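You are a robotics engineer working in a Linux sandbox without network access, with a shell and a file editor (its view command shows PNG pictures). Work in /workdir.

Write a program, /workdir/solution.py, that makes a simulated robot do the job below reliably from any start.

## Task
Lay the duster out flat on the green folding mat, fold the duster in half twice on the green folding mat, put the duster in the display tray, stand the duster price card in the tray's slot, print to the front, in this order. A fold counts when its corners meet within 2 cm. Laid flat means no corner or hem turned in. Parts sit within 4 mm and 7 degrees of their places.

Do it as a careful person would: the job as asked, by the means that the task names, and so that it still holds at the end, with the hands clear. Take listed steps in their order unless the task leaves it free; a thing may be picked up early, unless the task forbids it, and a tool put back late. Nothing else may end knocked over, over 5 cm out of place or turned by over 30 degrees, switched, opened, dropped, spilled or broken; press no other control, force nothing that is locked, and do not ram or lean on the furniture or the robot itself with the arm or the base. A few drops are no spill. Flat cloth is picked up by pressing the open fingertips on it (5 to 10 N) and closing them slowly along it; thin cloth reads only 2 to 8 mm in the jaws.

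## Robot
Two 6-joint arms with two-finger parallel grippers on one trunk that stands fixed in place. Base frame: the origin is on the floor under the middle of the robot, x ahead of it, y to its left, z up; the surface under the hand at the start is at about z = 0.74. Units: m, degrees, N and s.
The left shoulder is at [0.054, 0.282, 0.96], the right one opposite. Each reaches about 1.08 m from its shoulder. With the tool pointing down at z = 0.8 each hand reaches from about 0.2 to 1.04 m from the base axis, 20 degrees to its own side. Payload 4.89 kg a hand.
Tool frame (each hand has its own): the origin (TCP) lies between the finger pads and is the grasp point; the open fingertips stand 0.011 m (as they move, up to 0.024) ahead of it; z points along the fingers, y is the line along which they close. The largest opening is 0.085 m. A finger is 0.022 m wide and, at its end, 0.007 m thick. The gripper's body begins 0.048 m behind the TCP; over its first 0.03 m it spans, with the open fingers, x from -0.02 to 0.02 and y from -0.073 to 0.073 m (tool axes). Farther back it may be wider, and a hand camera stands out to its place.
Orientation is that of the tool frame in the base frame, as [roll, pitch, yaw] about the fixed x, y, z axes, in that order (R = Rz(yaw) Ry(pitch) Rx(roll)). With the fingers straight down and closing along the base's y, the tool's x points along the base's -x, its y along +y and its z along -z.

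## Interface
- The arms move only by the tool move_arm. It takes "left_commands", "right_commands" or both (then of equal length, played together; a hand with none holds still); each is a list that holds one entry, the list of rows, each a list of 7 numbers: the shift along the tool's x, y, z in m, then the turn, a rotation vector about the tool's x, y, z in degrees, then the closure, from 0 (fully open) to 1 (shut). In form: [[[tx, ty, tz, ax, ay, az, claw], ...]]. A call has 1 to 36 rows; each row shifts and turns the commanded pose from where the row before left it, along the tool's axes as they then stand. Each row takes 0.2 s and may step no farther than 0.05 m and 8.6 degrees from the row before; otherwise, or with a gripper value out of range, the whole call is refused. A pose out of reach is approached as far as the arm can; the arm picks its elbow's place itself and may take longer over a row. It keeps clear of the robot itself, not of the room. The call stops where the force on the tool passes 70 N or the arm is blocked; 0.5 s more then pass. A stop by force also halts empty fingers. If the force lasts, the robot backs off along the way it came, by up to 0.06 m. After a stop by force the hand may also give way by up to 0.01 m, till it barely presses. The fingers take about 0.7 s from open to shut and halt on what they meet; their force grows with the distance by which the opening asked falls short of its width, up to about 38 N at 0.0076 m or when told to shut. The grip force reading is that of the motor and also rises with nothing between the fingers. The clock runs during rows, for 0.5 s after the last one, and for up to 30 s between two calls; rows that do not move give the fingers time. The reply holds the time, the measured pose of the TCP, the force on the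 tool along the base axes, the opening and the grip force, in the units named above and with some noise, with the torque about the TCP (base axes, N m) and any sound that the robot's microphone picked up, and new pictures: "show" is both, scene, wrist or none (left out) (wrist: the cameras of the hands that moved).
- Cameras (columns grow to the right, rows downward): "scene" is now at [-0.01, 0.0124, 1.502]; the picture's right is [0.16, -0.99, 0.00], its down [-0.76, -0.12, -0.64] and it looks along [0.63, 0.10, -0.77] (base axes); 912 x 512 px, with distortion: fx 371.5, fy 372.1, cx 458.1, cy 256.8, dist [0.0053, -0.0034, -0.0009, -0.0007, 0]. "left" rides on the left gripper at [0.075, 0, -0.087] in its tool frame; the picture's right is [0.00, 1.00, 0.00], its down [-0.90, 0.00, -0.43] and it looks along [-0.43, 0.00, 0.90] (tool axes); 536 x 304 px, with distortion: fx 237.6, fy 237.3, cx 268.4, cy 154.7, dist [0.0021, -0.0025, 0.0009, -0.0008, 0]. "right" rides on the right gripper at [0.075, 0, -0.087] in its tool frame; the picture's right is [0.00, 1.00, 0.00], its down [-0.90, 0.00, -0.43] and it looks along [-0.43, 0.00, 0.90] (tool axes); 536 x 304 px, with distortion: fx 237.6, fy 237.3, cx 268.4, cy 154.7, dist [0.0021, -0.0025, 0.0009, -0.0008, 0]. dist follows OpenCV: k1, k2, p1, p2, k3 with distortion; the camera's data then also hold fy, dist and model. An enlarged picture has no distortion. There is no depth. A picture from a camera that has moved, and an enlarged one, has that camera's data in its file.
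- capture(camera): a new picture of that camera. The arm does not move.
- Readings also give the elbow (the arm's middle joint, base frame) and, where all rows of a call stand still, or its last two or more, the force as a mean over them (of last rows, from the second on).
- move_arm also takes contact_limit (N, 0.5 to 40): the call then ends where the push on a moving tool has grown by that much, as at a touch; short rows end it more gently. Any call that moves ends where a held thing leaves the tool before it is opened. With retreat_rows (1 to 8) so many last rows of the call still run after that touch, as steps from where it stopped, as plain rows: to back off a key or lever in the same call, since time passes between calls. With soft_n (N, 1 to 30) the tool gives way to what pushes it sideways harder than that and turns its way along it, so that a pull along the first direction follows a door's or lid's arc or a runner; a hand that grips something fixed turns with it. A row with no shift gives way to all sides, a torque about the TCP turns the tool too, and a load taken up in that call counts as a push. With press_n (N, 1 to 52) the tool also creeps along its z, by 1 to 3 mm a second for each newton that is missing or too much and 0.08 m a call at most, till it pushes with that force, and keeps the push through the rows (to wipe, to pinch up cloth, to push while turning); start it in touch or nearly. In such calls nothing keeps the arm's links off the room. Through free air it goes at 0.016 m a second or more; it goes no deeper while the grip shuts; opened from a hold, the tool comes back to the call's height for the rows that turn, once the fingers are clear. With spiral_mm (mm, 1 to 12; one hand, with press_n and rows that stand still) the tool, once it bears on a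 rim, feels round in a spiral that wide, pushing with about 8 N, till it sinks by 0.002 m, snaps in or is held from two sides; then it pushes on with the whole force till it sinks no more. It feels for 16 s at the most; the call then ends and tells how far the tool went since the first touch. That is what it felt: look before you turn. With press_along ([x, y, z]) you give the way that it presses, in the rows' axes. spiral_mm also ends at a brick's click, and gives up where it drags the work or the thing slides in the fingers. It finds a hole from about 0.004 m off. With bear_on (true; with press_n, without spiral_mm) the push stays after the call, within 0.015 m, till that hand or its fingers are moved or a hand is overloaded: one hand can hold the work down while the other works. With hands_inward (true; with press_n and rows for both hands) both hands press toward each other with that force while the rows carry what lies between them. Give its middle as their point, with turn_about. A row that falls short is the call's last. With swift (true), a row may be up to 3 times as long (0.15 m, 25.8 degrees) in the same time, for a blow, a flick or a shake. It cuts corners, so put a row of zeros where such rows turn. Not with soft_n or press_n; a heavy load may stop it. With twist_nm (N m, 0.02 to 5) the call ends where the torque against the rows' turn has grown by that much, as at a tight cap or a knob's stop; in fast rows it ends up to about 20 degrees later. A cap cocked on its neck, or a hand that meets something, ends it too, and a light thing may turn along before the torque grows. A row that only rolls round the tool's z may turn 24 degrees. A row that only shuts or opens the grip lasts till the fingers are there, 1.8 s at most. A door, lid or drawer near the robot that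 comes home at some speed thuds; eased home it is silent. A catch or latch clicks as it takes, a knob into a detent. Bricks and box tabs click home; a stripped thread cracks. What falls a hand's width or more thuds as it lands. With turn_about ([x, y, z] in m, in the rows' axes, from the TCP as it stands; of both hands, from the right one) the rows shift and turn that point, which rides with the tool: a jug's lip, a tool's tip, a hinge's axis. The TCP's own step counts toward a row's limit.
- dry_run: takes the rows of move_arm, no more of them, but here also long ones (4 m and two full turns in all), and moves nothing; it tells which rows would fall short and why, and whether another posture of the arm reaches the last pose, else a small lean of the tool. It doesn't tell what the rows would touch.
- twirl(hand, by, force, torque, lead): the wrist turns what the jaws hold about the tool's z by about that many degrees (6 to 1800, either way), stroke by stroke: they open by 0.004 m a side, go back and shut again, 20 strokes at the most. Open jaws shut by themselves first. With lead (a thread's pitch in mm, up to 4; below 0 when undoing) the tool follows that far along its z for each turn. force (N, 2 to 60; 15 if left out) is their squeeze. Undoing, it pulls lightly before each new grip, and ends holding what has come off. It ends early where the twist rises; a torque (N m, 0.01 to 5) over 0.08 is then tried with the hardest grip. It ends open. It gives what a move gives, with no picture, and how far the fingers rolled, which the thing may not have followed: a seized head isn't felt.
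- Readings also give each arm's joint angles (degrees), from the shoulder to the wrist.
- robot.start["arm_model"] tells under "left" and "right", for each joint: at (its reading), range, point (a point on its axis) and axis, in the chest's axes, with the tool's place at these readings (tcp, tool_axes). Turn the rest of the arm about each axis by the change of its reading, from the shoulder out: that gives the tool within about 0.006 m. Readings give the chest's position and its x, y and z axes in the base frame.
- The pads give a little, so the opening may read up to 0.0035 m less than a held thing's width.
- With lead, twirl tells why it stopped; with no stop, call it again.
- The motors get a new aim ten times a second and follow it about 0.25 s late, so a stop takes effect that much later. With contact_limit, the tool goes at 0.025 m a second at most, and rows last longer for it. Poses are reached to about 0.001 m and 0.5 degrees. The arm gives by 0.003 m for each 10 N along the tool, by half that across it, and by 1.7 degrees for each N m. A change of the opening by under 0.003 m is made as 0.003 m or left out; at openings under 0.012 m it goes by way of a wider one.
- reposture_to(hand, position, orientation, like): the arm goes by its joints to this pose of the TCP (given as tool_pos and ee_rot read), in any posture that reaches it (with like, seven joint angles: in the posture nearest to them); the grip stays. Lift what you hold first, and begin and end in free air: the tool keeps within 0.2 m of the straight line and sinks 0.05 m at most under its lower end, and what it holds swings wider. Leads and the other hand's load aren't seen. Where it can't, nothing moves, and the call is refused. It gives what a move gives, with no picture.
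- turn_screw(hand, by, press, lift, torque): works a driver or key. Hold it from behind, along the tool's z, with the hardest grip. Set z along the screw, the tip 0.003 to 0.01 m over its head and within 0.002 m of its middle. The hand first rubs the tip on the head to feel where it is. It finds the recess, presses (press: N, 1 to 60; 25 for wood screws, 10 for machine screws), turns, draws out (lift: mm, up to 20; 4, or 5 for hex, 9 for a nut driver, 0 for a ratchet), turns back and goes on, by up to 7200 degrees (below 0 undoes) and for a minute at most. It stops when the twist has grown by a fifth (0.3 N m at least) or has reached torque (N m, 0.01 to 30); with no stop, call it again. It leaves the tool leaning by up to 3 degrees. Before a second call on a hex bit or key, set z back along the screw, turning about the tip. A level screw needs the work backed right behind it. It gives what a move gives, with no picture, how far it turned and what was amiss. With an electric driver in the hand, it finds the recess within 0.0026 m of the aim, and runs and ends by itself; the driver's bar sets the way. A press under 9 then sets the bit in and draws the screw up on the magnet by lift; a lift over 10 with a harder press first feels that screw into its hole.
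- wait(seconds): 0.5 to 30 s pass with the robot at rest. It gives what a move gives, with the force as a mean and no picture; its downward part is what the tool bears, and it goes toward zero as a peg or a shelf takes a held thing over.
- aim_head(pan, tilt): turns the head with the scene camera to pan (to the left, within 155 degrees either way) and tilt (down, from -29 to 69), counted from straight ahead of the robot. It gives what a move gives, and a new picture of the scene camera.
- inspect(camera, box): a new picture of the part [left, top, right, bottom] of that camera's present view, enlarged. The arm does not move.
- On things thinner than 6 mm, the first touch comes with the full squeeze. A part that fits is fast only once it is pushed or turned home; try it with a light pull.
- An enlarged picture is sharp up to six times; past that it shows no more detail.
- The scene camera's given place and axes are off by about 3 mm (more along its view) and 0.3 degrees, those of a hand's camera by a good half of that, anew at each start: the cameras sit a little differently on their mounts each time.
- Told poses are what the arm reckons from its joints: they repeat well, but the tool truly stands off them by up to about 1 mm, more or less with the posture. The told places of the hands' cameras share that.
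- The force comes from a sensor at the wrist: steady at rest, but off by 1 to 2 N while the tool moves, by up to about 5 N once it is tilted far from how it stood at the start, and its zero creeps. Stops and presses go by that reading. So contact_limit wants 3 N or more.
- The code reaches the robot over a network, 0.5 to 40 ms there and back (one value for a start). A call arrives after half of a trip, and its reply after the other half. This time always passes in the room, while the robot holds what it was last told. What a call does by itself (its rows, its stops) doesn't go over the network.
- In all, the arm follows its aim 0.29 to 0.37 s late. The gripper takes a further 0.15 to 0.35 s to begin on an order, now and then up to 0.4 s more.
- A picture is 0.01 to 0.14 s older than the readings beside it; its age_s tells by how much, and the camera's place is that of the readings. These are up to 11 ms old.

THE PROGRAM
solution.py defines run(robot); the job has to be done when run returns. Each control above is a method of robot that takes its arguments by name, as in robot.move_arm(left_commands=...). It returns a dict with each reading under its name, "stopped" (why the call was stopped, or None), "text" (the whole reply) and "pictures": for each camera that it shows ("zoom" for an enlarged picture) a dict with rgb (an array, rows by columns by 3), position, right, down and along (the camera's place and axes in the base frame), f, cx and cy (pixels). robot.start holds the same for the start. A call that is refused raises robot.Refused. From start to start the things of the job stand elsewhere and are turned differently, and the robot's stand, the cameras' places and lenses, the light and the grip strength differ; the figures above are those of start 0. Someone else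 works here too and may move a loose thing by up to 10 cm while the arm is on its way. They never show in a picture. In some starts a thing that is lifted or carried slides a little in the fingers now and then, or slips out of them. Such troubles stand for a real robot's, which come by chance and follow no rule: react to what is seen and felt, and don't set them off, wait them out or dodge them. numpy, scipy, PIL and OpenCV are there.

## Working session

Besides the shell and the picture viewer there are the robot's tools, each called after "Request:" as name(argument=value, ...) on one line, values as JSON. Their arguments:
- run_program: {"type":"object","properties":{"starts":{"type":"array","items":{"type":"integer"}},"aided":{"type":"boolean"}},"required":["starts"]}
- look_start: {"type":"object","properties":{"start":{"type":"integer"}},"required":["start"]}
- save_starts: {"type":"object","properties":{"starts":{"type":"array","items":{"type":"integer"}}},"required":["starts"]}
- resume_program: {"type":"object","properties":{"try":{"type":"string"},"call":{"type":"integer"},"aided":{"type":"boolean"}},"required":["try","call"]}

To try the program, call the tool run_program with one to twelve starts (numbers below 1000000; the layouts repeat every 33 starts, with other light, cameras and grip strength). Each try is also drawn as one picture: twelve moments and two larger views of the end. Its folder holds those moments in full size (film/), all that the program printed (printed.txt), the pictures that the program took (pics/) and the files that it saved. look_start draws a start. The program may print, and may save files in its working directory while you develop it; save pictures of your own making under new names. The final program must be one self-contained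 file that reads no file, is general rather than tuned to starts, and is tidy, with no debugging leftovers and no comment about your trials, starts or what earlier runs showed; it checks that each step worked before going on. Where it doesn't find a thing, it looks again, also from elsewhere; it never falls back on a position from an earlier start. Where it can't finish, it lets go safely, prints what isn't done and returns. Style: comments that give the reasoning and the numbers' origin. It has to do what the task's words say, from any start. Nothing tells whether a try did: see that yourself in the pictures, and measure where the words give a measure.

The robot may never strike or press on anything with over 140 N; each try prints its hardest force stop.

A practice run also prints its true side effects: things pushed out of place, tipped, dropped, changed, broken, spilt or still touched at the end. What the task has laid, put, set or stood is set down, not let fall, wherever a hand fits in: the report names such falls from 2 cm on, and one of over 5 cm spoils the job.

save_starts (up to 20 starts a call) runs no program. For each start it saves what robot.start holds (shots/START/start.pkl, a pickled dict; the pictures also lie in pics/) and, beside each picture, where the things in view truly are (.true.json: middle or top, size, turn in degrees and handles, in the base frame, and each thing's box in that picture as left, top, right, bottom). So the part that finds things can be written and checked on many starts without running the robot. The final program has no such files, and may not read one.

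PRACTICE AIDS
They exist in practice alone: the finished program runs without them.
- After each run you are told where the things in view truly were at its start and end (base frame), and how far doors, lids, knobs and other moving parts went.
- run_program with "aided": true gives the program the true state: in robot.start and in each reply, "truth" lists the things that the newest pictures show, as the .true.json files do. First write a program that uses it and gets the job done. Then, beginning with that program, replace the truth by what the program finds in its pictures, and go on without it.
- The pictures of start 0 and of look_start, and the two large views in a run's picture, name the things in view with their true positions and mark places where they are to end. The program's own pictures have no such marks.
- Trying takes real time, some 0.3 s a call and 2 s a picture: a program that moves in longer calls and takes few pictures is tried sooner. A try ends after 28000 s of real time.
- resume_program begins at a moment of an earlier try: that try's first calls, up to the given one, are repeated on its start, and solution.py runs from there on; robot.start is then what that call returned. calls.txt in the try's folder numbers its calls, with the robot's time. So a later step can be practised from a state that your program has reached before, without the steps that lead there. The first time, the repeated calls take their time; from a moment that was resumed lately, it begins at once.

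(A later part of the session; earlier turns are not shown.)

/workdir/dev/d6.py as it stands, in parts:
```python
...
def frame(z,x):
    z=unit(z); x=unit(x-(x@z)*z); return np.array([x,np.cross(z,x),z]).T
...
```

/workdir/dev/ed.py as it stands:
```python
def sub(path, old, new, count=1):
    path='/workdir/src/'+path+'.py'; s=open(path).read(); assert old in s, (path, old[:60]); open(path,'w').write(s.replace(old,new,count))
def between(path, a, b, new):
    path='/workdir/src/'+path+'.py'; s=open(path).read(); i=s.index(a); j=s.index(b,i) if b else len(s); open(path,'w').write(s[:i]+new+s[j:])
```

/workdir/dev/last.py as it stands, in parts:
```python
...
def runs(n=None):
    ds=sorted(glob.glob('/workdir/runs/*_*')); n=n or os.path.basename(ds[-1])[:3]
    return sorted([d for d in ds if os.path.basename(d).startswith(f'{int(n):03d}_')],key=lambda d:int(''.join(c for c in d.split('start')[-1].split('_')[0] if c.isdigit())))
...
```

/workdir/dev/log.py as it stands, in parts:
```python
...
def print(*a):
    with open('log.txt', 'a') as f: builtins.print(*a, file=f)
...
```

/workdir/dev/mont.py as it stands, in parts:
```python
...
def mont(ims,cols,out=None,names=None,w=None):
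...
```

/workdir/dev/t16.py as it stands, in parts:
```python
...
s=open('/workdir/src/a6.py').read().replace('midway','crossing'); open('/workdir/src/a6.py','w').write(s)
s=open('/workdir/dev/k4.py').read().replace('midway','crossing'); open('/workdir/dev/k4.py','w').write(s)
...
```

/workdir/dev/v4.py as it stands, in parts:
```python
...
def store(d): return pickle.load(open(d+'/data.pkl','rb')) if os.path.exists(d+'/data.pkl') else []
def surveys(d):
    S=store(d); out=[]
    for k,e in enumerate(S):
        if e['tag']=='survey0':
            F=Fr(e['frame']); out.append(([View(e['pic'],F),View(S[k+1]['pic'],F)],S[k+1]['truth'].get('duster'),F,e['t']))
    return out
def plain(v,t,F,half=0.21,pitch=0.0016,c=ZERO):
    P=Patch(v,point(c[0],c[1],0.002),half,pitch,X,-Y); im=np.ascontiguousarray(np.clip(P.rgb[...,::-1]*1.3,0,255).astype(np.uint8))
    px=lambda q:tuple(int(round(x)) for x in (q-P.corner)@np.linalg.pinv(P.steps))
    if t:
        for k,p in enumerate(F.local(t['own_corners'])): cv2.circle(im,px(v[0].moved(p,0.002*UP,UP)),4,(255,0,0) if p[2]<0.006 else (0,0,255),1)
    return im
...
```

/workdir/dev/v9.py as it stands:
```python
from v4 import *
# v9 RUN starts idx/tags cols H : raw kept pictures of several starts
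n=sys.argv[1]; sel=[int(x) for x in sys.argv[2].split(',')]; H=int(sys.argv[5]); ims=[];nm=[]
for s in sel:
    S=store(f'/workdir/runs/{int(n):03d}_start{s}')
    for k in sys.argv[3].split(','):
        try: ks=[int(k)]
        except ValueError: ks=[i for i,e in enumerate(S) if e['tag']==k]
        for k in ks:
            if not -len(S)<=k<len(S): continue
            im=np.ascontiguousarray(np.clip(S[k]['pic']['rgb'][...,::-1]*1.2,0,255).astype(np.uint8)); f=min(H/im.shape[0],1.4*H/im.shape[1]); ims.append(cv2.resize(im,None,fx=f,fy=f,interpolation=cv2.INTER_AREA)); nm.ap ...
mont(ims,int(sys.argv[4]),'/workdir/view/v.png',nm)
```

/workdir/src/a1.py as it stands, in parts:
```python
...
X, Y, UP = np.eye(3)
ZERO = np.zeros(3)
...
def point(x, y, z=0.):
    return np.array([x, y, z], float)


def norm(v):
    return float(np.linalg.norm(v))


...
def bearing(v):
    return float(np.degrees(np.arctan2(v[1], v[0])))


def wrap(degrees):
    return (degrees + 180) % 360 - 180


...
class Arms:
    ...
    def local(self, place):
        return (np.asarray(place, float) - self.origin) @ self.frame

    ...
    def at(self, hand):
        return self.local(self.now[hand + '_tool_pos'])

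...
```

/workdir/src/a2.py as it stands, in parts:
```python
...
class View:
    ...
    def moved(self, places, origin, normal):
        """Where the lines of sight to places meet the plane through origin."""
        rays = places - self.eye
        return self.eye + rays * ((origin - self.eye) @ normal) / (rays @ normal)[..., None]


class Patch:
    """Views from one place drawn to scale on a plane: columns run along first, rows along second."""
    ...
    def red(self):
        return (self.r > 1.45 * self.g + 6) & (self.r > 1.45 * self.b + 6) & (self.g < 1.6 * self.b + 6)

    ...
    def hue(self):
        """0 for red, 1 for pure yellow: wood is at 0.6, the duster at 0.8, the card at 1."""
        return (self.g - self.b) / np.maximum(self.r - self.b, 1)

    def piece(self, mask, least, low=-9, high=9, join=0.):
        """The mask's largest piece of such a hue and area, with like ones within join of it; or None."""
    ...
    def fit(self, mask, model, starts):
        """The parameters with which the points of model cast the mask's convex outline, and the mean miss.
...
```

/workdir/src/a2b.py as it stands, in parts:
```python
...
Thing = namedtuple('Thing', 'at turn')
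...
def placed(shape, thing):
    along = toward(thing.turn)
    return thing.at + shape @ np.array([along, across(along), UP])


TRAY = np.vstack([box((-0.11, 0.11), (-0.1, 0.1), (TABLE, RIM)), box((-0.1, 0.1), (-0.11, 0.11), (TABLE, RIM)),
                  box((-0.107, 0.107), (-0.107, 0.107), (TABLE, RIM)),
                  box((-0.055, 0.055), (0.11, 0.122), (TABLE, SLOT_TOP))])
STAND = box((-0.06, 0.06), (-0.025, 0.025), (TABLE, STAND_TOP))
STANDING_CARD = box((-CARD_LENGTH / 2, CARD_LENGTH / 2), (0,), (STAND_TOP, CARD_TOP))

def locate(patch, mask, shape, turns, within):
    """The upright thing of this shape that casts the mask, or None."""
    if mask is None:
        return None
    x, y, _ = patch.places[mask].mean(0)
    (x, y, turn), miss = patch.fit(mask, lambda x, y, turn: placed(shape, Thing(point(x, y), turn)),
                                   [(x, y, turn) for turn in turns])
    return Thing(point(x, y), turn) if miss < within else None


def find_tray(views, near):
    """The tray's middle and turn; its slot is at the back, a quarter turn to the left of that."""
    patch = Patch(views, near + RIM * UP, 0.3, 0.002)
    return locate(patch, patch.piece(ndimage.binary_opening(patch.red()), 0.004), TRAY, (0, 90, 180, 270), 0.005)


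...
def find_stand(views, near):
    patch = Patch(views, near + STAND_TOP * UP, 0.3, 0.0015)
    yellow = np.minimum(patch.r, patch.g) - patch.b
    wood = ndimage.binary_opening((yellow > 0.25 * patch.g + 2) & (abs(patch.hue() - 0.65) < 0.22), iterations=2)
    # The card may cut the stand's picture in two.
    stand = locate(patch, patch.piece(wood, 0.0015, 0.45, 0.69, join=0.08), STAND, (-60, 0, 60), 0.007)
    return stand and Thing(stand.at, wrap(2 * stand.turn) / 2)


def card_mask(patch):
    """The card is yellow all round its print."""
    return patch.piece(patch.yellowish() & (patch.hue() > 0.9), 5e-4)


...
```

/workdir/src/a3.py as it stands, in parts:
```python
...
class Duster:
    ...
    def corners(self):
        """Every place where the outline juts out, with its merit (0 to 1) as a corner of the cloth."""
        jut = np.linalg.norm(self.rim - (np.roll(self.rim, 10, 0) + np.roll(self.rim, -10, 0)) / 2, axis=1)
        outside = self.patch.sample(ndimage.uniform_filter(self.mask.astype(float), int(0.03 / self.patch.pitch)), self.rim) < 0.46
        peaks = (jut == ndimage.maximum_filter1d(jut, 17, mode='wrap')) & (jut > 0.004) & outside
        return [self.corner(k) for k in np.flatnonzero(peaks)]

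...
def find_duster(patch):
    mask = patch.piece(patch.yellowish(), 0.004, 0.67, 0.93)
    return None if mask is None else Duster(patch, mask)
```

View /workdir/view/w1.png

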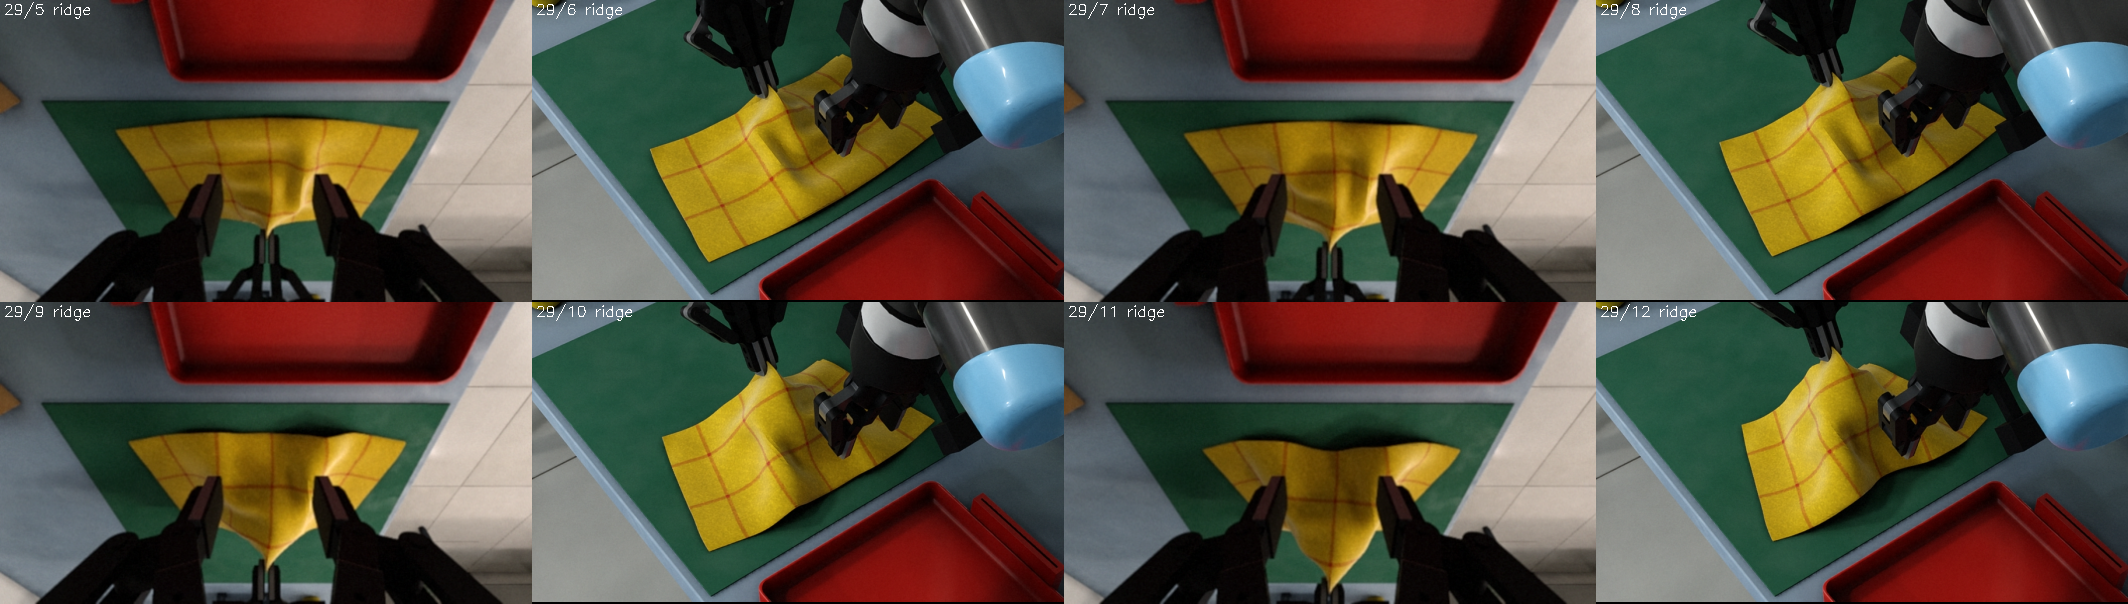

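```bash
cd /workdir/dev; cat > v12.py <<'EOF'
from v4 import *
ims=[];nm=[]
for r in ('062_start8','062_start15','063_start0','063_start4'):
    Q=surveys('/workdir/runs/'+r); v,t,F,tt=Q[0]
    d=find_duster(Patch(v,point(0,0.03,0.002),0.32)); im=plain(v,t,F,half=0.25,pitch=0.001)
    print(r,t and F.local(t['own_corners']).round(3).tolist(),[(c.at[:2].round(3).tolist(),round(bearing(c.inward)),round(float(c.merit),2)) for c in d.corners()])
    ims.append(im); nm.append(r)
mont(ims,4,'/workdir/view/w1.png',nm)
EOF
python3 v12.py; cut -c1-260 ../runs/062_start8/log.txt | head -18;  cut -c1-200 ../runs/061_start8/log.txt | head -30; python3 v9.py 62 8,15 0,1,2,3 4 300
```

```text
062_start8 [[-0.055, 0.064, 0.001], [0.063, 0.029, 0.001], [0.152, 0.13, 0.001], [-0.073, 0.2, 0.0]] [([-0.053, 0.023], 43, 0.14), ([-0.064, 0.055], -8, 0.08), ([-0.057, 0.095], -9, 0.0), ([-0.083, 0.184], 13, 0.14), ([-0.078, 0.217], -44, 0.67), ([0.145, 0.166], -147, 0.08), ([0.154, 0.13], 159, 0.43), ([0.059, 0.026], 128, 0.0), ([0.029, 0.011], 89, 0.02), ([0.002, 0.024], 94, 0.02)]
062_start15 [[-0.025, 0.05, 0.001], [0.096, 0.061, 0.001], [0.174, 0.18, 0.001], [-0.094, 0.206, 0.0]] [([-0.036, 0.039], 23, 0.0), ([-0.041, 0.076], -2, 0.01), ([-0.09, 0.208], -17, 0.89), ([0.172, 0.183], -177, 0.79), ([0.074, 0.041], 113, 0.16), ([0.007, 0.01], 101, 0.18)]
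063_start0 [[-0.095, -0.003, 0.001], [0.018, 0.009, 0.001], [0.1, 0.136, 0.001], [-0.183, 0.123, 0.001]] [([-0.111, 0.008], 22, 0.02), ([-0.179, 0.124], -17, 0.46), ([0.099, 0.136], -170, 0.94), ([0.017, 0.008], 157, 0.0), ([-0.005, -0.015], 122, 0.0), ([-0.063, -0.048], 90, 0.33)]
063_start4 [[-0.042, -0.022, 0.002], [0.09, -0.029, 0.017], [0.15, 0.04, 0.001], [-0.016, 0.062, 0.03]] [([-0.056, -0.002], 15, 0.03), ([-0.079, 0.065], 5, 0.19), ([0.149, 0.039], 144, 0.72), ([0.092, -0.028], 154, 0.05), ([0.065, -0.052], 118, 0.0), ([-0.017, -0.082], 83, 0.14)]
mat None
SURVEY 4 call 5 t 4.7 folds None area 0.35 at [ 33 141] -41.0 sides [208 174 163 123] bows [63 16 21 27] | open 0.37 top 64 true [123 135 236 137]
Thing(at=array([ 0.344, -0.054,  0.   ]), turn=np.float64(-2.067815421055669e-07)) Thing(at=array([0.342, 0.169, 0.   ]), turn=np.float64(4.847545696121955)) right [('left', array([ 0.32 , -0.227,  0.367]), 89.93404057876708), ('right', array([0.086, 0.011, 0.
off45,100 [2, 3, 4, 5, 7] [[-9, 47], [-8, 44], [-8, 44], [0, 0]] every row is in reach
off45,120 [2, 3, 4, 5, 7] [[-23, 40], [-22, 39], [-22, 39], [0, 0]] left hand would fall short: row 3, 4 (row 3: the arm would meet the other arm; short by 0.081 m and 0.0 degrees; another posture o
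off45,145 [2, 3, 4, 5, 7] [[-41, 34], [-37, 26], [-37, 26], [0, 0]] left hand would fall short: row 2, 3, 4 (row 2: the arm would meet the other arm; short by 0.025 m and 3.0 degrees; another postur
off60,100 [2, 3, 4, 5, 7] [[-10, 59], [-10, 59], [-10, 59], [0, 0]] every row is in reach
off60,120 [2, 3, 4, 5, 7] [[-30, 52], [-30, 52], [-30, 52], [0, 0]] left hand would fall short: row 3 (row 3: the arm would meet the other arm; short by 0.016 m and 0.0 degrees; another posture of t
off60,145 [2, 3, 4, 5, 7] [[-49, 34], [-49, 34], [-49, 34], [0, 0]] left hand would fall short: row 3, 4 (row 3: the arm would meet the other arm; short by 0.119 m and 0.0 degrees; another posture o
off75,100 [1, 2, 3, 4, 6] [[-13, 74], [-13, 74], [-13, 74], [0, 0]] every row is in reach
off75,120 [2, 3, 4, 5, 7] [[-37, 65], [-37, 65], [-37, 65], [0, 0]] every row is in reach
off75,145 [2, 3, 4, 5, 7] [[-61, 43], [-61, 43], [-61, 43], [0, 0]] left hand would fall short: row 3 (row 3: the arm would meet the other arm; short by 0.081 m and 0.0 degrees; another posture of t
up0 [2, 4, 6] [[0, 0], [0, 0]] every row is in reach
up30 [2, 4, 6] [[-17, 25], [-17, 25]] every row is in reach
up60 [2, 4, 6] [[-34, 49], [-34, 49]] every row is in reach
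{'at': [-32.07, -20.54, 0.0, 130.6, 110.07, 89.95, -32.01], 'range': [[-170.0, 170.0], [-95.0, 112.0], [0.0, 0.0], [2.0, 164.0], [-66.0, 273.0], [-170.0, 170.0], [-175.0, 175.0]], 'point': [[0.06, -0.42, 0.0], [0.1333, -0.3031, 0.0], [0.1333, -0.3031, 0.0], [-
END t 9.0 real 28
mat None
SURVEY 4 call 5 t 4.8 folds None area 0.35 at [ 32 142] 10.0 sides [232  86 183 197] bows [48 14 32 32] | open 0.37 top 64 true [123 135 236 137]
Thing(at=array([ 0.343, -0.053,  0.   ]), turn=np.float64(1.3195614496872608e-09)) Thing(at=array([0.343, 0.182, 0.   ]), turn=np.float64(16.215889497872354)) right [('left', array([ 0.32 , -0.227,  0
up0 [4, 5, 7, 9, 10, 12] [[-13, 22], [0, 0], [0, 0], [0, 0], [-6, 42]] left hand would fall short: row 4 (row 4: the arm would meet the other arm; short by 0.033 m and 23.0 degrees; another posture of
up25 [4, 5, 7, 9, 10, 12] [[-15, 20], [-15, 20], [-15, 20], [-15, 20], [-6, 42]] left hand would fall short: row 4, 5 (row 4: the arm would meet the other arm; short by 0.033 m and 23.0 degrees; anoth
up40 [4, 5, 7, 9, 10, 12] [[-24, 32], [-24, 32], [-24, 32], [-24, 32], [-6, 42]] left hand would fall short: row 5 (row 5: the arm would meet the other arm; short by 0.073 m and 0.0 degrees; another p
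grab [3, 4] [[-10, 18]] every row is in reach
off0 [3, 4, 6, 7, 9, 11] [[0, 0], [-5, 9], [-20, 42], [0, 0], [0, 0]] left hand would fall short: row 7 (row 7: the arm would meet the other arm; short by 0.061 m and 13.0 degrees; another posture of 
off25 [3, 4, 6, 8, 10, 12] [[-25, 0], [-25, 0], [-20, 42], [-25, 0], [-25, 0]] left hand would fall short: row 6, 7 (row 6: the arm would meet the other arm; short by 0.082 m and 0.0 degrees; another 
pull [2, 3, 4] [[-6, 10], [-16, 32]] every row is in reach
fold2 [3, 4, 5, 6, 8] [[-30, 0], [-29, 7], [-34, 29], [-18, 35]] every row is in reach
scoop [3, 4, 6] [[14, 32], [-13, 38]] every row is in reach
tray-14 [3, 4, 5, 6] [[4, 25], [9, 12], [14, 20]] left hand would fall short: row 3, 4 (row 3: the arm would meet the other arm; short by 0.01 m and 4.0 degrees; another posture of the arm reaches the
tray0 [3, 4, 5, 6] [[16, 31], [20, 18], [28, 20]] every row is in reach
tray10 [3, 4, 5, 6] [[22, 33], [26, 21], [35, 20]] every row is in reach
trayu0 [3, 4, 5, 6] [[0, 14], [0, 14], [20, 14]] right hand would fall short: row 3 (row 3: the arm would meet the other arm; short by 0.012 m and 3.0 degrees; another posture of the arm reaches the l
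trayu20 [3, 4, 5, 6] [[20, 14], [20, 14], [20, 14]] left hand would fall short: row 4 (row 4: the arm would meet the other arm; short by 0.065 m and 0.0 degrees; another posture of the arm reaches the
trayswap [3, 4, 6] [[-14, 20], [-14, 20]] left hand would fall short: row 4, 5 (row 4: the arm would meet the other arm; short by 0.011 m and 0.0 degrees; another posture of the arm reaches the last p
 stand Thing(at=array([0.344, 0.182, 0.   ]), turn=np.float64(11.874939748604916)) (array([1.5, 1.2]), np.float64(-0.1))
 face -0.0038 -0.0135 0.0 [0.098 0.073] [-1.2   -0.259  0.   ]
 top 0.5 1.2 -0.27
  MOVE stopped in row 10 (right hand): the force on the tool changed by as much as was asked; the [0.085, 0.0012]
 tap [ -0.617   0.648 -18.2  ] stopped in row 10 (right hand): the force on the tool changed by as much as was asked; the commanded pose now lies on the row's line, as far along as the tool got
 stands -0.0015 0.0275 [0.098 0.055] 0.0 True
True
END t 36.9 real 92
```

View /workdir/view/w1.png

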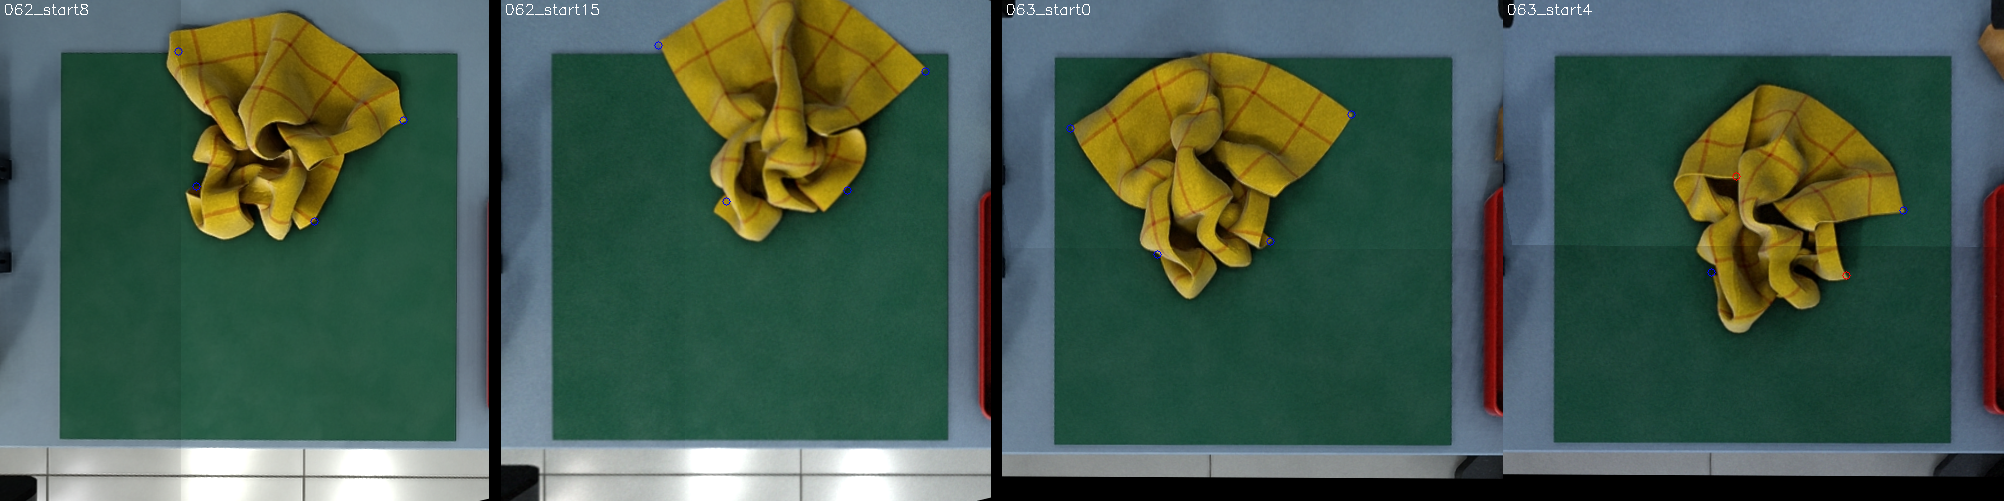

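View /workdir/view/v.png

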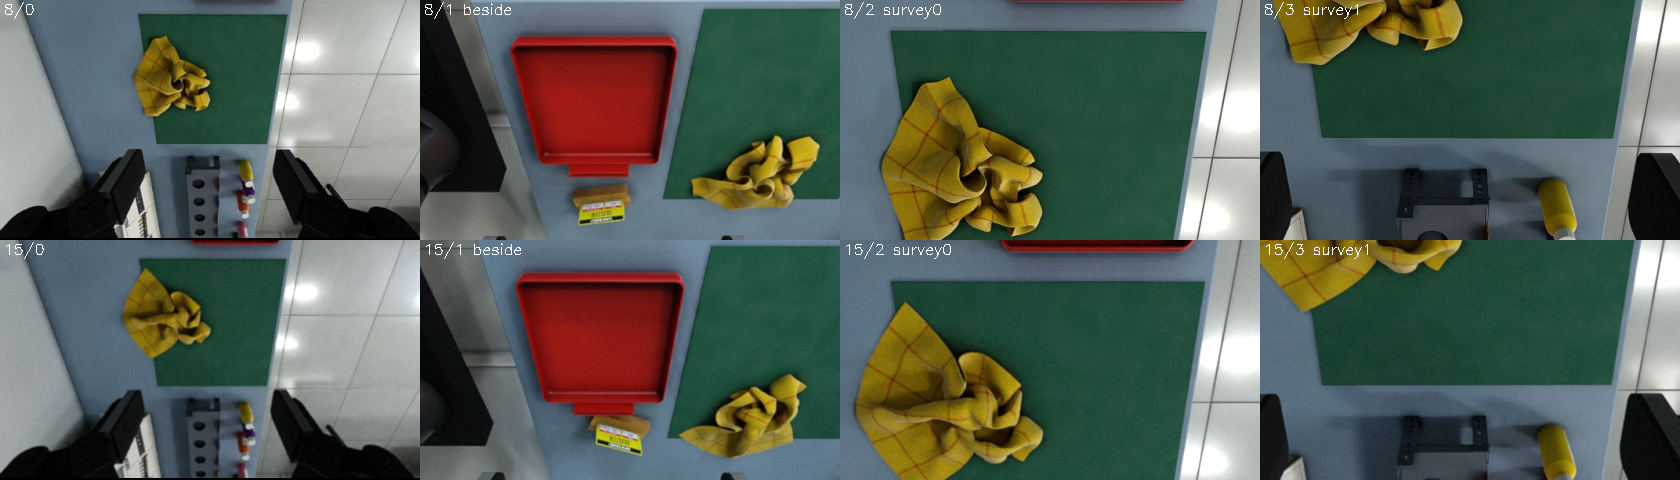

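```bash
cd /workdir/dev; python3 v9.py 63 7,2,21,30 1,-1,-2,-3 4 300; grep -A12 "TRAY" ../runs/063_start2/log.txt | tail -14 | cut -c1-150;  tail -16 ../runs/063_start21/log.txt | cut -c1-150; tail -14 ../runs/063_start30/log.txt | cut -c1-150
```

```text
PAT
SURVEY 72 call 234 t 403.8 folds None area 0.05 at [278 -63] -17.0 sides [  8 160  43 154] bows [2 1 2 4] | open 0.26 top 31 true [ 8  5 24 27] GAP 27
TRAY 73 call 236 t 403.8 folds 2 area 0.25 at [333 -65] 0.0 sides [157 151 151 155] bows [5 5 5 3] | open 0.26 top 31 true [ 8  5 24 27] GAP 27 [-2  2
  gap 0.0049
Setback: card stand or tray is not where it was seen
 stand Thing(at=array([0.302, 0.183, 0.   ]), turn=np.float64(-18.427289766003227)) (array([2.6, 1.9]), np.float64(0.6))
 face -0.002 -0.0134 0.4 [0.098 0.072] [-1.799 -2.629  0.   ]
 top 2.5 -0.8 0.05
  MOVE stopped in row 10 (right hand): the force on the tool changed by as much as was asked; the [0.0851, 0.0011]
 tap [  0.564  -0.399 -17.083] stopped in row 10 (right hand): the force on the tool changed by as much as was asked; the commanded pose now lies on t
 stands -0.0015 0.0252 [0.1   0.055] 0.0 True
The duster lies folded in the tray, and its price card stands in the slot.
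CARD {'centre': [0.543, -0.113, 0.808], 'yaw': -135.0, 'tilt': 0}
END t 451.1 real 1580
 stand Thing(at=array([0.203, 0.248, 0.   ]), turn=np.float64(-30.529814901511315)) (array([-0.8, -0.8]), np.float64(0.5))
 face -0.0027 -0.0137 0.0 [0.098 0.073] [-2.7   -0.166  0.   ]
 top -0.2 -1.0 0.01
  MOVE stopped in row 4 (right hand): the force on the tool changed by as much as was asked; the  [0.0851, 0.0011]
 tap [-0.22  -0.007  0.45 ] stopped in row 4 (right hand): the force on the tool changed by as much as was asked; the commanded pose now lies on the r
 spiral [  0.345   0.7   -17.55 ] stopped in row 3 (right hand): it sank and bears again, or is held from two sides; the commanded pose is now the mea
left_tool_pos: [0.4867, 0.0155, 0.9648]
left_ee_rot: [-179.9, 38.1, 135.1]
left_contact_force: [-0.4, -1.5, -0.5]
left_mean force: [-0.19, -1.38, -0.35]
left_torque: [0.15, 0.03, 0.09]
left_g
 stands -0.0027 0.0263 [0.1   0.054] -0.6 True
The duster lies folded in the tray, and its price card stands in the slot.
CARD {'centre': [0.579, -0.076, 0.808], 'yaw': -135.0, 'tilt': 2}
END t 404.6 real 1453
TRAY 51 call 173 t 278.9 folds 2 area 0.26 at [340 -71] 1.0 sides [157 159 153 158] bows [3 6 2 3] | open 0.27 top 22 true [ 4  3 10  7] GAP 10 [ 3 -5
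  gap 0.0026
 stand Thing(at=array([0.3  , 0.108, 0.   ]), turn=np.float64(-1.2151121503413265)) (array([ 0.9, -1.2]), np.float64(-0.2))
  MOVE stopped in row 5 (right hand): the held thing left the tool; the commanded pose is now the [0.0851, 0.0]
Setback: the card is not in the fingers
 stand Thing(at=array([0.299, 0.108, 0.   ]), turn=np.float64(-1.1010578905032702)) (array([ 0.4, -1.2]), np.float64(-0.1))
 face -0.0015 -0.013 0.0 [0.098 0.072] [-2.848  0.349  0.   ]
 top -0.7 -0.7 0.0
  MOVE stopped in row 10 (right hand): the force on the tool changed by as much as was asked; the [0.0851, 0.0012]
 tap [ -0.256   0.133 -17.1  ] stopped in row 10 (right hand): the force on the tool changed by as much as was asked; the commanded pose now lies on t
 stands -0.003 0.0277 [0.098 0.054] 0.0 True
The duster lies folded in the tray, and its price card stands in the slot.
CARD {'centre': [0.579, -0.148, 0.808], 'yaw': -135.0, 'tilt': 0}
END t 328.0 real 1133
```

View /workdir/view/v.png

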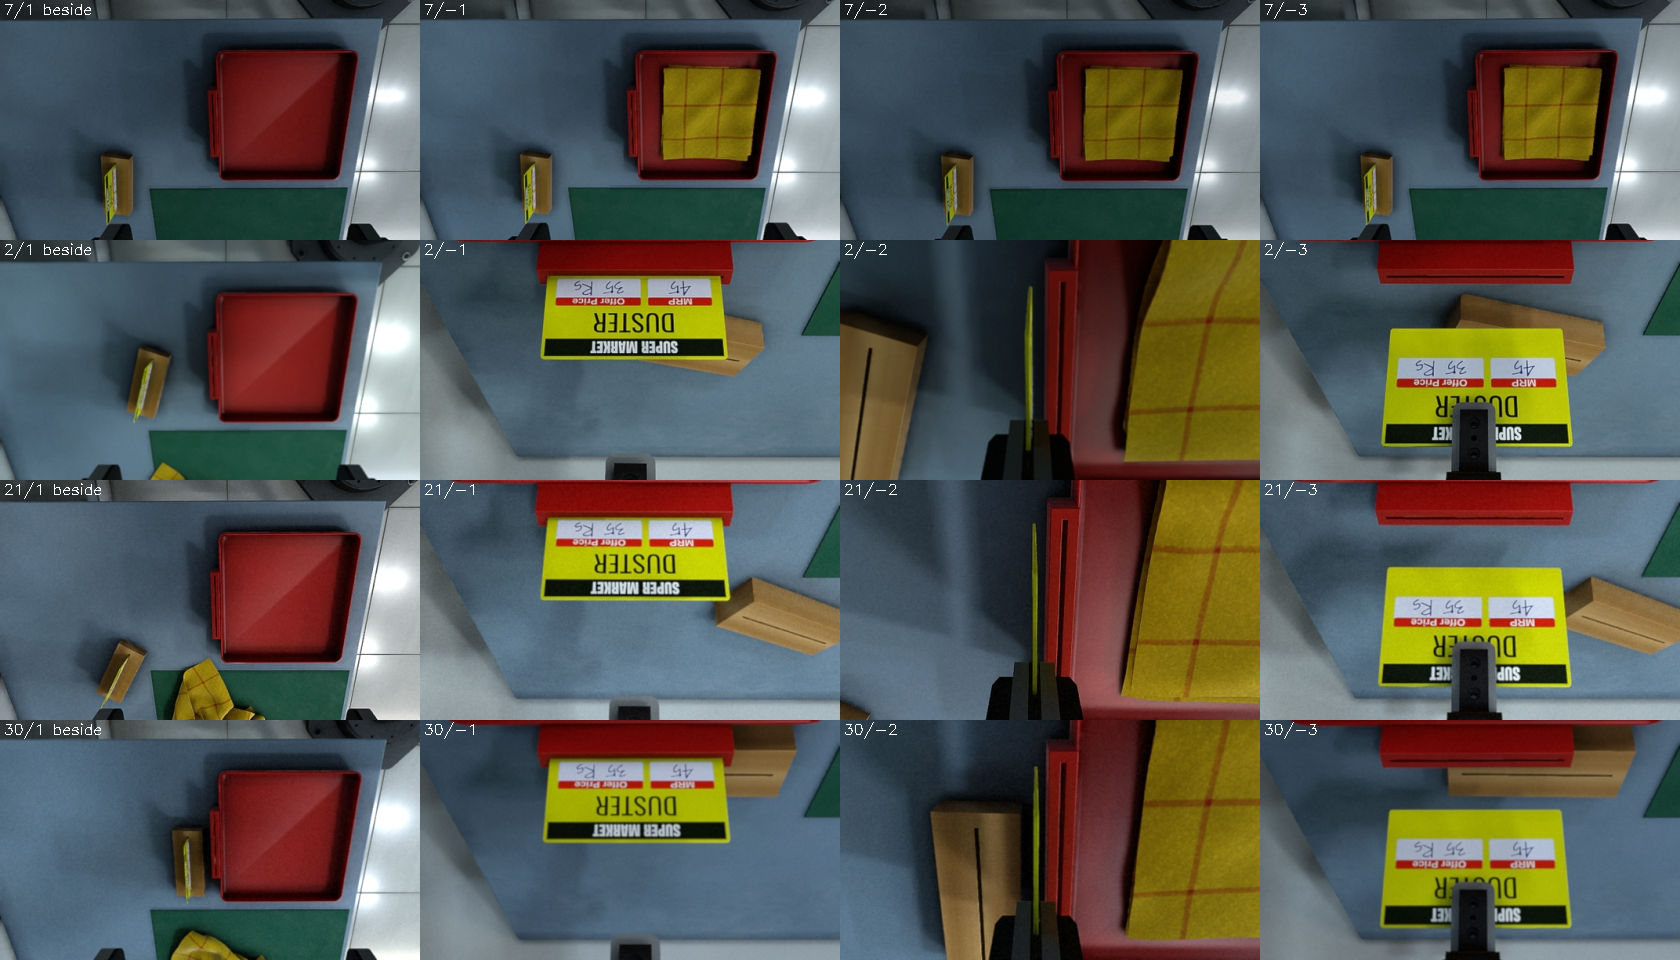

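```bash
cd /workdir/dev; python3 - <<'EOF'
from ed import *
between('a2', "def locate(", "def find_tray(", '''def locate(patch, shapes, turns, within):
    """The upright thing whose outline best fits one of these pairs of a mask and a shape, or None."""
    fits = [patch.fit(mask, lambda x, y, turn: placed(shape, Thing(point(x, y), turn)),
                      [(*patch.places[mask].mean(0)[:2], turn) for turn in turns]) for mask, shape in shapes if mask is not None]
    (x, y, turn), miss = min(fits, key=lambda fit: fit[1], default=(ZERO, np.inf))
    P['miss'] = [round(f[1] * 1000, 1) for f in fits]  #D
    return Thing(point(x, y), turn) if miss < within else None


''')
sub('a2', "locate(patch, patch.piece(ndimage.binary_opening(patch.red()), 0.004), TRAY, (0, 90, 180, 270), 0.005)", "locate(patch, [(patch.piece(ndimage.binary_opening(patch.red()), 0.004), TRAY)], (0, 90, 180, 270), 0.005)")
between('a2', "    # The card may cut the stand's picture in two.", "def card_mask(", '''    wood = patch.piece(wood, 0.001, 0.45, 0.69, join=0.08)      # the card may cut it in two
    if wood is None:
        return None
    near = ndimage.distance_transform_edt(~wood) * patch.pitch < 0.07
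    card = near & (yellow > 0.4 * patch.g + 4) & (patch.hue() > 0.92)
    stand = locate(patch, [(wood, STAND), (wood | card, np.vstack([STAND, STANDING_CARD]))], (-60, 0, 60), 0.007)
    return stand and Thing(stand.at, wrap(2 * stand.turn) / 2)


''')
EOF
cat > t32.py <<'EOF'
from v4 import *
G=src('a1','a2'); G['P']={}; G['print']=lambda *a:0
for n in (53,54,60,61,62,63):
  for d in runs(n):
    S=store(d); s=d.split('start')[-1]; out=[]
    T=[e['truth']['card stand'] for e in S if 'card stand' in e['truth']]
    if not T: continue
    T=T[-1]
    b=[k for k,e in enumerate(S) if e['tag']=='beside']
    hov=[k for k,e in enumerate(S) if not e['tag'] and e['pic']['rgb'].shape[1]==536 and k>2 and np.linalg.norm(Fr(e['frame']).local(e['now']['right_tool_pos'])[:2]-Fr(e['frame']).local(T['centre'])[:2])<0.03 and e['now']['right_grip_width']>0.03 and e['now']['right_tool_pos'][2]>0.87]
    for k in (b[:1]+b[-1:]+hov):
        e=S[k]; F=Fr(e['frame']); v=G['View'](e['pic'],F); G['P']['miss']=None
        st=G['find_stand']([v],point(0.33,0.1) if k in b else F.local(T['centre'])*[1,1,0])
        out.append(('H' if k in hov else '')+(str(G['P']['miss'])+' NONE' if st is None else '%s %s %.0f'%(G['P']['miss'],((st.at-F.local(T['centre']))[:2]*1e3).round().astype(int),wrap(st.turn-T['yaw']+bearing(F.frame[:,0])))))
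    print(n,s,' | '.join(out))
EOF
python3 t32.py
```

```text
Traceback (most recent call last):
  File "<stdin>", line 2, in <module>
  File "/workdir/dev/ed.py", line 4, in between
    path='/workdir/src/'+path+'.py'; s=open(path).read(); i=s.index(a); j=s.index(b,i) if b else len(s); open(path,'w').write(s[:i]+new+s[j:])
                                                            ~~~~~~~^^^
ValueError: substring not found
Traceback (most recent call last):
  File "/workdir/dev/t32.py", line 13, in <module>
    st=G['find_stand']([v],point(0.33,0.1) if k in b else F.local(T['centre'])*[1,1,0])
       ~^^^^^^^^^^^^^^
KeyError: 'find_stand'
```

```bash
cd /workdir/dev; grep -n "^def \|^class " ../src/*.py | cut -d: -f1,3 | cut -c8-40 | tr '\n' ';'; cat > ed.py <<'EOF'
import glob
def _find(old):
    hits=[p for p in sorted(glob.glob('/workdir/src/a*.py')) if old in open(p).read()]
    assert len(hits)==1,(hits,old[:70]); return hits[0]
def sub(old, new, count=1):
    path=_find(old); s=open(path).read(); assert count!=1 or s.count(old)==1,('many',old[:70]); open(path,'w').write(s.replace(old,new))
def between(a, b, new):
    path=_find(a); s=open(path).read(); assert s.count(a)==1,('many',a[:70]); i=s.index(a); j=s.index(b,i) if b else len(s); open(path,'w').write(s[:i]+new+s[j:])
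EOF
python3 - <<'EOF'
from ed import *
between("def locate(", "def find_tray(", '''def locate(patch, shapes, turns, within):
    """The upright thing whose outline best fits one of these pairs of a mask and a shape, or None."""
    fits = [patch.fit(mask, lambda x, y, turn: placed(shape, Thing(point(x, y), turn)),
                      [(*patch.places[mask].mean(0)[:2], turn) for turn in turns]) for mask, shape in shapes if mask is not None]
    (x, y, turn), miss = min(fits, key=lambda fit: fit[1], default=(ZERO, np.inf))
    P['miss'] = [round(f[1] * 1000, 1) for f in fits]  #D
    return Thing(point(x, y), turn) if miss < within else None


''')
sub("locate(patch, patch.piece(ndimage.binary_opening(patch.red()), 0.004), TRAY, (0, 90, 180, 270), 0.005)", "locate(patch, [(patch.piece(ndimage.binary_opening(patch.red()), 0.004), TRAY)], (0, 90, 180, 270), 0.005)")
between("    # The card may cut the stand's picture in two.", "def card_mask(", '''    wood = patch.piece(wood, 0.001, 0.45, 0.69, join=0.08)      # the card may cut it in two
    if wood is None:
        return None
    near = ndimage.distance_transform_edt(~wood) * patch.pitch < 0.07
    card = near & (yellow > 0.4 * patch.g + 4) & (patch.hue() > 0.92)
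    stand = locate(patch, [(wood, STAND), (wood | card, np.vstack([STAND, STANDING_CARD]))], (-60, 0, 60), 0.007)
    return stand and Thing(stand.at, wrap(2 * stand.turn) / 2)


''')
EOF
sed -i "s/G=src('a1','a2')/G=src('a1','a2','a2b')/" t32.py; python3 t32.py
```

```text
a1.py:class Setback(Exception);a1.py:class Spoilt(Setback);a1.py:class Changed(Setback);a1.py:def point(x, y, z=0.);a1.py:def norm(v);a1.py:def unit(v);a1.py:def level(v);a1.py:def toward(degrees);a1.py:def across(v);a1.py:def bearing(v);a1.py:def wrap(degrees);a1.py:def axes(pose);a1.py:def shifted(pose, by);a1.py:def tip_length(opening);a1.py:def to_tips(tool, opening);a1.py:def on_tips(spot, heading, ;a1.py:def hand_balls(pose, openin;a1.py:class Arms;a2.py:class View;a2.py:class Patch;a2.py:def bounding_box(places);a2.py:def find_mat(view, near, ha;a2b.py:def box(xs, ys, zs);a2b.py:def placed(shape, thing);a2b.py:def locate(patch, mask, sh;a2b.py:def find_tray(views, near);a2b.py:def tray_stays(view, tray);a2b.py:def find_stand(views, near;a2b.py:def card_mask(patch);a2b.py:def printed(patch, mask);a2b.py:def find_slot(view, tray);a3.py:def line_through(places);a3.py:class Duster;a3.py:def find_duster(patch);a4.py:class Hands(Arms);a5.py:class Layer(Hands);a6.py:class Folder(Layer);a7.py:class Clerk(Folder);a8.py:class Job(Clerk);a8.py:def run(robot);53 1 [2.4, 3.7] [-1  4] 0 | [2.3, 3.8] [-1  4] 0
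53 4 [4.3, 3.2] [4 1] 1 | [4.3, 3.2] [3 2] 3
53 6 [2.7, 4.4] [1 5] 0 | [2.5, 4.0] [1 5] 0
53 7 [7.3, 5.4] [11 -7] 1 | [7.5, 5.3] [11 -7] 1
53 9 [6.1, 14.6] [-2  0] -1 | [6.2, 14.9] [-2  0] -1
53 10 [3.2, 3.5] [4 1] 0 | [3.3, 3.6] [4 1] 1
53 11 [3.5, 3.5] [1 1] -0 | [3.4, 3.2] [3 1] 4
53 12 [3.9, 3.4] [ 7 -4] 2 | [3.3, 3.2] [ 6 -3] 2
53 13 [3.1, 4.4] [-2  1] 0 | [3.0, 4.0] [-2  1] 0
53 14 [5.5, 3.1] [3 0] 1 | [5.7, 3.0] [ 3 -1] 1
53 16 [2.7, 2.8] [2 2] 0 | [2.6, 2.8] [2 2] 0
53 24 [4.8, 3.2] [ 3 -1] 1 | [5.3, 3.0] [ 3 -1] 1 | H[1.7, 3.3] [1 1] -0 | H[1.7, 3.0] [1 1] 0
54 0 [4.0, 5.2] [ 4 -1] -1 | [4.0, 5.2] [ 4 -1] -1 | H[2.9, 8.0] [3 0] 0
54 1 [2.2, 3.7] [-2  1] 0 | [2.2, 3.7] [-2  1] 0 | H[1.8, 6.0] [-1  0] 0
54 2 [3.6, 5.9] [ 1 -4] 0 | [3.6, 5.9] [ 1 -4] 0 | H[3.0, 8.1] [ 1 -2] -0
54 3 [4.7, 6.3] [ 6 -4] -1 | [4.7, 6.3] [ 6 -4] -1 | H[4.2, 10.1] [4 0] -2
54 4 [4.2, 3.2] [ 5 -1] 2 | [4.2, 3.2] [ 5 -1] 2 | H[2.2, 6.7] [2 1] -0
54 5 [2.7, 4.4] [3 2] 0 | [2.7, 4.4] [3 2] 0 | H[1.5, 5.9] [1 0] 1
54 10 [3.1, 3.4] [4 1] 1 | [3.1, 3.4] [4 1] 1 | H[3.1, 8.1] [5 0] 0
54 13 [3.1, 4.3] [-2  0] 0 | [3.1, 4.3] [-2  0] 0 | H[1.8, 6.3] [-1  0] -0
54 16 [2.8, 2.9] [2 0] -1 | [2.8, 2.9] [2 0] -1 | H[2.2, 6.7] [ 2 -1] -1
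54 19 [6.1, 3.7] [3 0] 1 | [6.1, 3.7] [3 0] 1 | H[2.2, 6.0] [0 1] 0
54 26 [2.4, 3.0] [1 1] 1 | [2.4, 3.0] [1 1] 1 | H[2.5, 7.2] [2 0] 1
54 27 [5.2, 15.5] [-1  2] -0 | [5.2, 15.5] [-1  2] -0 | H[1.6, 13.8] [2 1] 1
60 1 [2.3, 3.7] [-2  1] 0 | [2.4, 3.8] [-2  1] 0 | H[1.5, 5.7] [-1 -1] 0
60 5 [2.8, 4.7] [3 2] 1 | [2.6, 4.2] [3 2] 1 | H[1.6, 6.0] [1 0] 0
60 13 [2.9, 4.1] [-2  2] 0 | [2.8, 4.0] [-2  2] 0 | H[2.0, 6.6] [-1  1] -0
60 16 [2.7, 2.9] [2 1] 0 | [2.6, 2.8] [3 1] 0 | H[2.3, 7.0] [2 0] 1
60 21 [3.5, 9.4] [-1 -1] 1 | [3.6, 9.5] [-1 -1] 1
60 22 [2.0, 2.0] [-1 -1] 0 | [2.0, 2.0] [-1 -1] 0
60 23 [2.8, 2.9] [-3  2] -1 | [2.7, 2.9] [-2  2] -1 | H[2.4, 7.0] [-2  0] -1
60 25 [3.3, 3.9] [3 1] -1 | [3.4, 4.2] [3 1] -1 | H[2.6, 7.7] [1 0] 0
60 28 [5.3, 2.9] [ 6 -1] 2 | [5.5, 3.1] [ 7 -1] 2 | H[3.1, 7.7] [3 1] -0 | H[2.0, 6.6] [4 0] 0
60 29 [5.6, 3.5] [ 7 -4] 3 | [5.0, 3.3] [ 7 -4] 2 | H[2.9, 7.7] [4 1] 0
60 30 [3.8, 5.0] [ 3 -1] 1 | [4.1, 5.6] [5 0] 1 | H[2.7, 7.8] [0 0] 0
60 31 [5.5, 4.0] [ 7 -3] 2 | [5.3, 3.9] [ 7 -3] 1 | H[2.7, 6.7] [1 2] 0
61 8 [5.9, 4.6] [-4 -8] 1 | [5.9, 4.6] [-4 -8] 1 | H[2.5, 5.9] [2 0] -0
61 15 [10.6, 16.2] NONE | [10.6, 16.2] NONE
62 8 [5.8, 4.9] [-3 -3] -6 | [5.8, 4.9] [-3 -3] -6
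62 15 [10.5, 16.9] NONE | [10.5, 16.9] NONE
63 0 [3.9, 5.4] [ 4 -1] -0 | [3.8, 5.0] [ 4 -1] -0 | H[3.0, 8.0] [3 0] 0
63 1 [2.5, 4.0] [-2  3] 0 | [2.4, 3.8] [-2  2] 0 | H[1.9, 5.5] [-1  1] 0
63 2 [3.5, 5.8] [ 2 -2] 0 | [3.6, 5.9] [ 2 -2] 0 | HNone NONE | HNone NONE
63 3 [4.9, 6.8] [ 6 -5] -1 | [4.7, 6.9] [ 6 -4] -0 | H[4.1, 9.0] [-2  3] -1
63 4 [4.1, 3.2] [ 5 -1] 2 | [4.4, 3.4] [ 5 -1] 1 | H[2.5, 7.3] [2 1] -0
63 7 [7.2, 5.1] [10 -6] 1 | [7.2, 5.0] [10 -6] 1
63 9 [6.2, 14.5] [-1  0] -1 | [6.1, 4.4] [ 7 -5] 1 | H[3.0, 7.7] [1 0] -0
63 21 [3.4, 9.7] [0 0] 1 | [3.3, 9.5] [0 1] 1 | H[2.1, 6.6] [-1 -1] 0 | H[2.0, 6.0] [-1 -1] 1
63 22 [2.1, 2.1] [-1 -1] 0 | [2.1, 2.1] [-1 -1] 0 | H[1.7, 6.0] [-1  0] 0
63 29 [5.1, 3.4] [ 7 -5] 1 | [5.5, 3.5] [ 6 -6] 1
63 30 [4.0, 5.5] [ 4 -1] 0 | [3.7, 5.2] [ 3 -1] 1 | H[2.8, 8.0] [0 0] 1 | H[2.3, 6.8] [0 0] -0
63 31 [5.4, 4.0] [ 7 -1] -0 | [5.0, 3.8] [2 0] 5
```

```bash
cd /workdir/dev; cat > t33.py <<'EOF'
from v4 import *
G=src('a1','a2','a2b'); G['P']={}; G['print']=lambda *a:0
ims=[];nm=[]
def show(d,k):
    S=store('/workdir/runs/'+d); e=S[k]; F=Fr(e['frame']); T=[e['truth']['card stand'] for e in S if 'card stand' in e['truth']][-1]
    c=F.local(T['centre'])*[1,1,0]; v=G['View'](e['pic'],F)
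    p=G['Patch']([v],c+0.022*UP,0.11,0.0015); yellow=np.minimum(p.r,p.g)-p.b
    wood=ndimage.binary_opening((yellow>0.25*p.g+2)&(abs(p.hue()-0.65)<0.22),iterations=2)
    card=(yellow>0.4*p.g+4)&(p.hue()>0.92)
    print(d,k,'wood hue',np.percentile(p.hue()[wood],[10,50,90]).round(2),'rgb',np.median(p.rgb[wood],0),'area',round(wood.sum()*p.pitch**2,4), 'table',np.median(p.rgb.reshape(-1,3),0))
    im=np.clip(p.rgb[...,::-1]*1.5,0,255).astype(np.uint8); m=im.copy(); m[wood]=(255,0,255); m[card]=(255,255,0)
    px=lambda q:tuple(int(round(x)) for x in (q-p.corner)@np.linalg.pinv(p.steps))
    for q in v.moved(placed(np.vstack([G['STAND'],G['STANDING_CARD']]),Thing(c,T['yaw']-bearing(F.frame[:,0]))),p.corner,UP): cv2.circle(m,px(q),1,(0,0,255),-1)
    ims.append(cv2.resize(np.hstack([im,m]),None,fx=1.7,fy=1.7)); nm.append(f'{d} {k}')
S=store('/workdir/runs/063_start2'); hov=[k for k,e in enumerate(S) if not e['tag'] and k>72]
print(hov)
for d,k in [('063_start2',73),('063_start2',75),('061_start15',1),('053_start9',1),('054_start27',1),('063_start21',1),('063_start7',1),('063_start3',1)]: show(d,k)
mont(ims,4,'/workdir/view/v.png',nm)
EOF
python3 t33.py
```

```text
[73, 74, 75, 76, 77, 78, 79]
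063_start2 73 wood hue [0.64 0.67 0.7 ] rgb [66.02539 51.73633 20.78125] area 0.0048 table [49.25     61.214844 65.98633 ]
063_start2 75 wood hue [0.64 0.67 0.7 ] rgb [71.021484 55.54785  22.765625] area 0.0048 table [53.46875 66.05371 71.     ]
061_start15 1 wood hue [0.57 0.65 0.72] rgb [98.646484 74.92969  30.920898] area 0.0045 table [81.50586 86.83301 79.5625 ]
053_start9 1 wood hue [0.54 0.6  0.79] rgb [80.53467  56.534668 20.089844] area 0.0048 table [56.97168 65.58594 68.89453]
054_start27 1 wood hue [0.51 0.57 0.59] rgb [100.09375  72.66504  34.74121] area 0.0039 table [86.3125   86.586914 74.890625]
063_start21 1 wood hue [0.57 0.63 0.79] rgb [89.94922  69.6709   28.436035] area 0.0066 table [62.5459  76.34375 82.28125]
063_start7 1 wood hue [0.61 0.66 0.69] rgb [73.33203  56.01953  22.326172] area 0.0042 table [46.789062 60.5625   69.15625 ]
063_start3 1 wood hue [0.6  0.65 0.69] rgb [89.84766  70.21094  33.430664] area 0.0043 table [66.14844  81.578125 98.46875 ]
```

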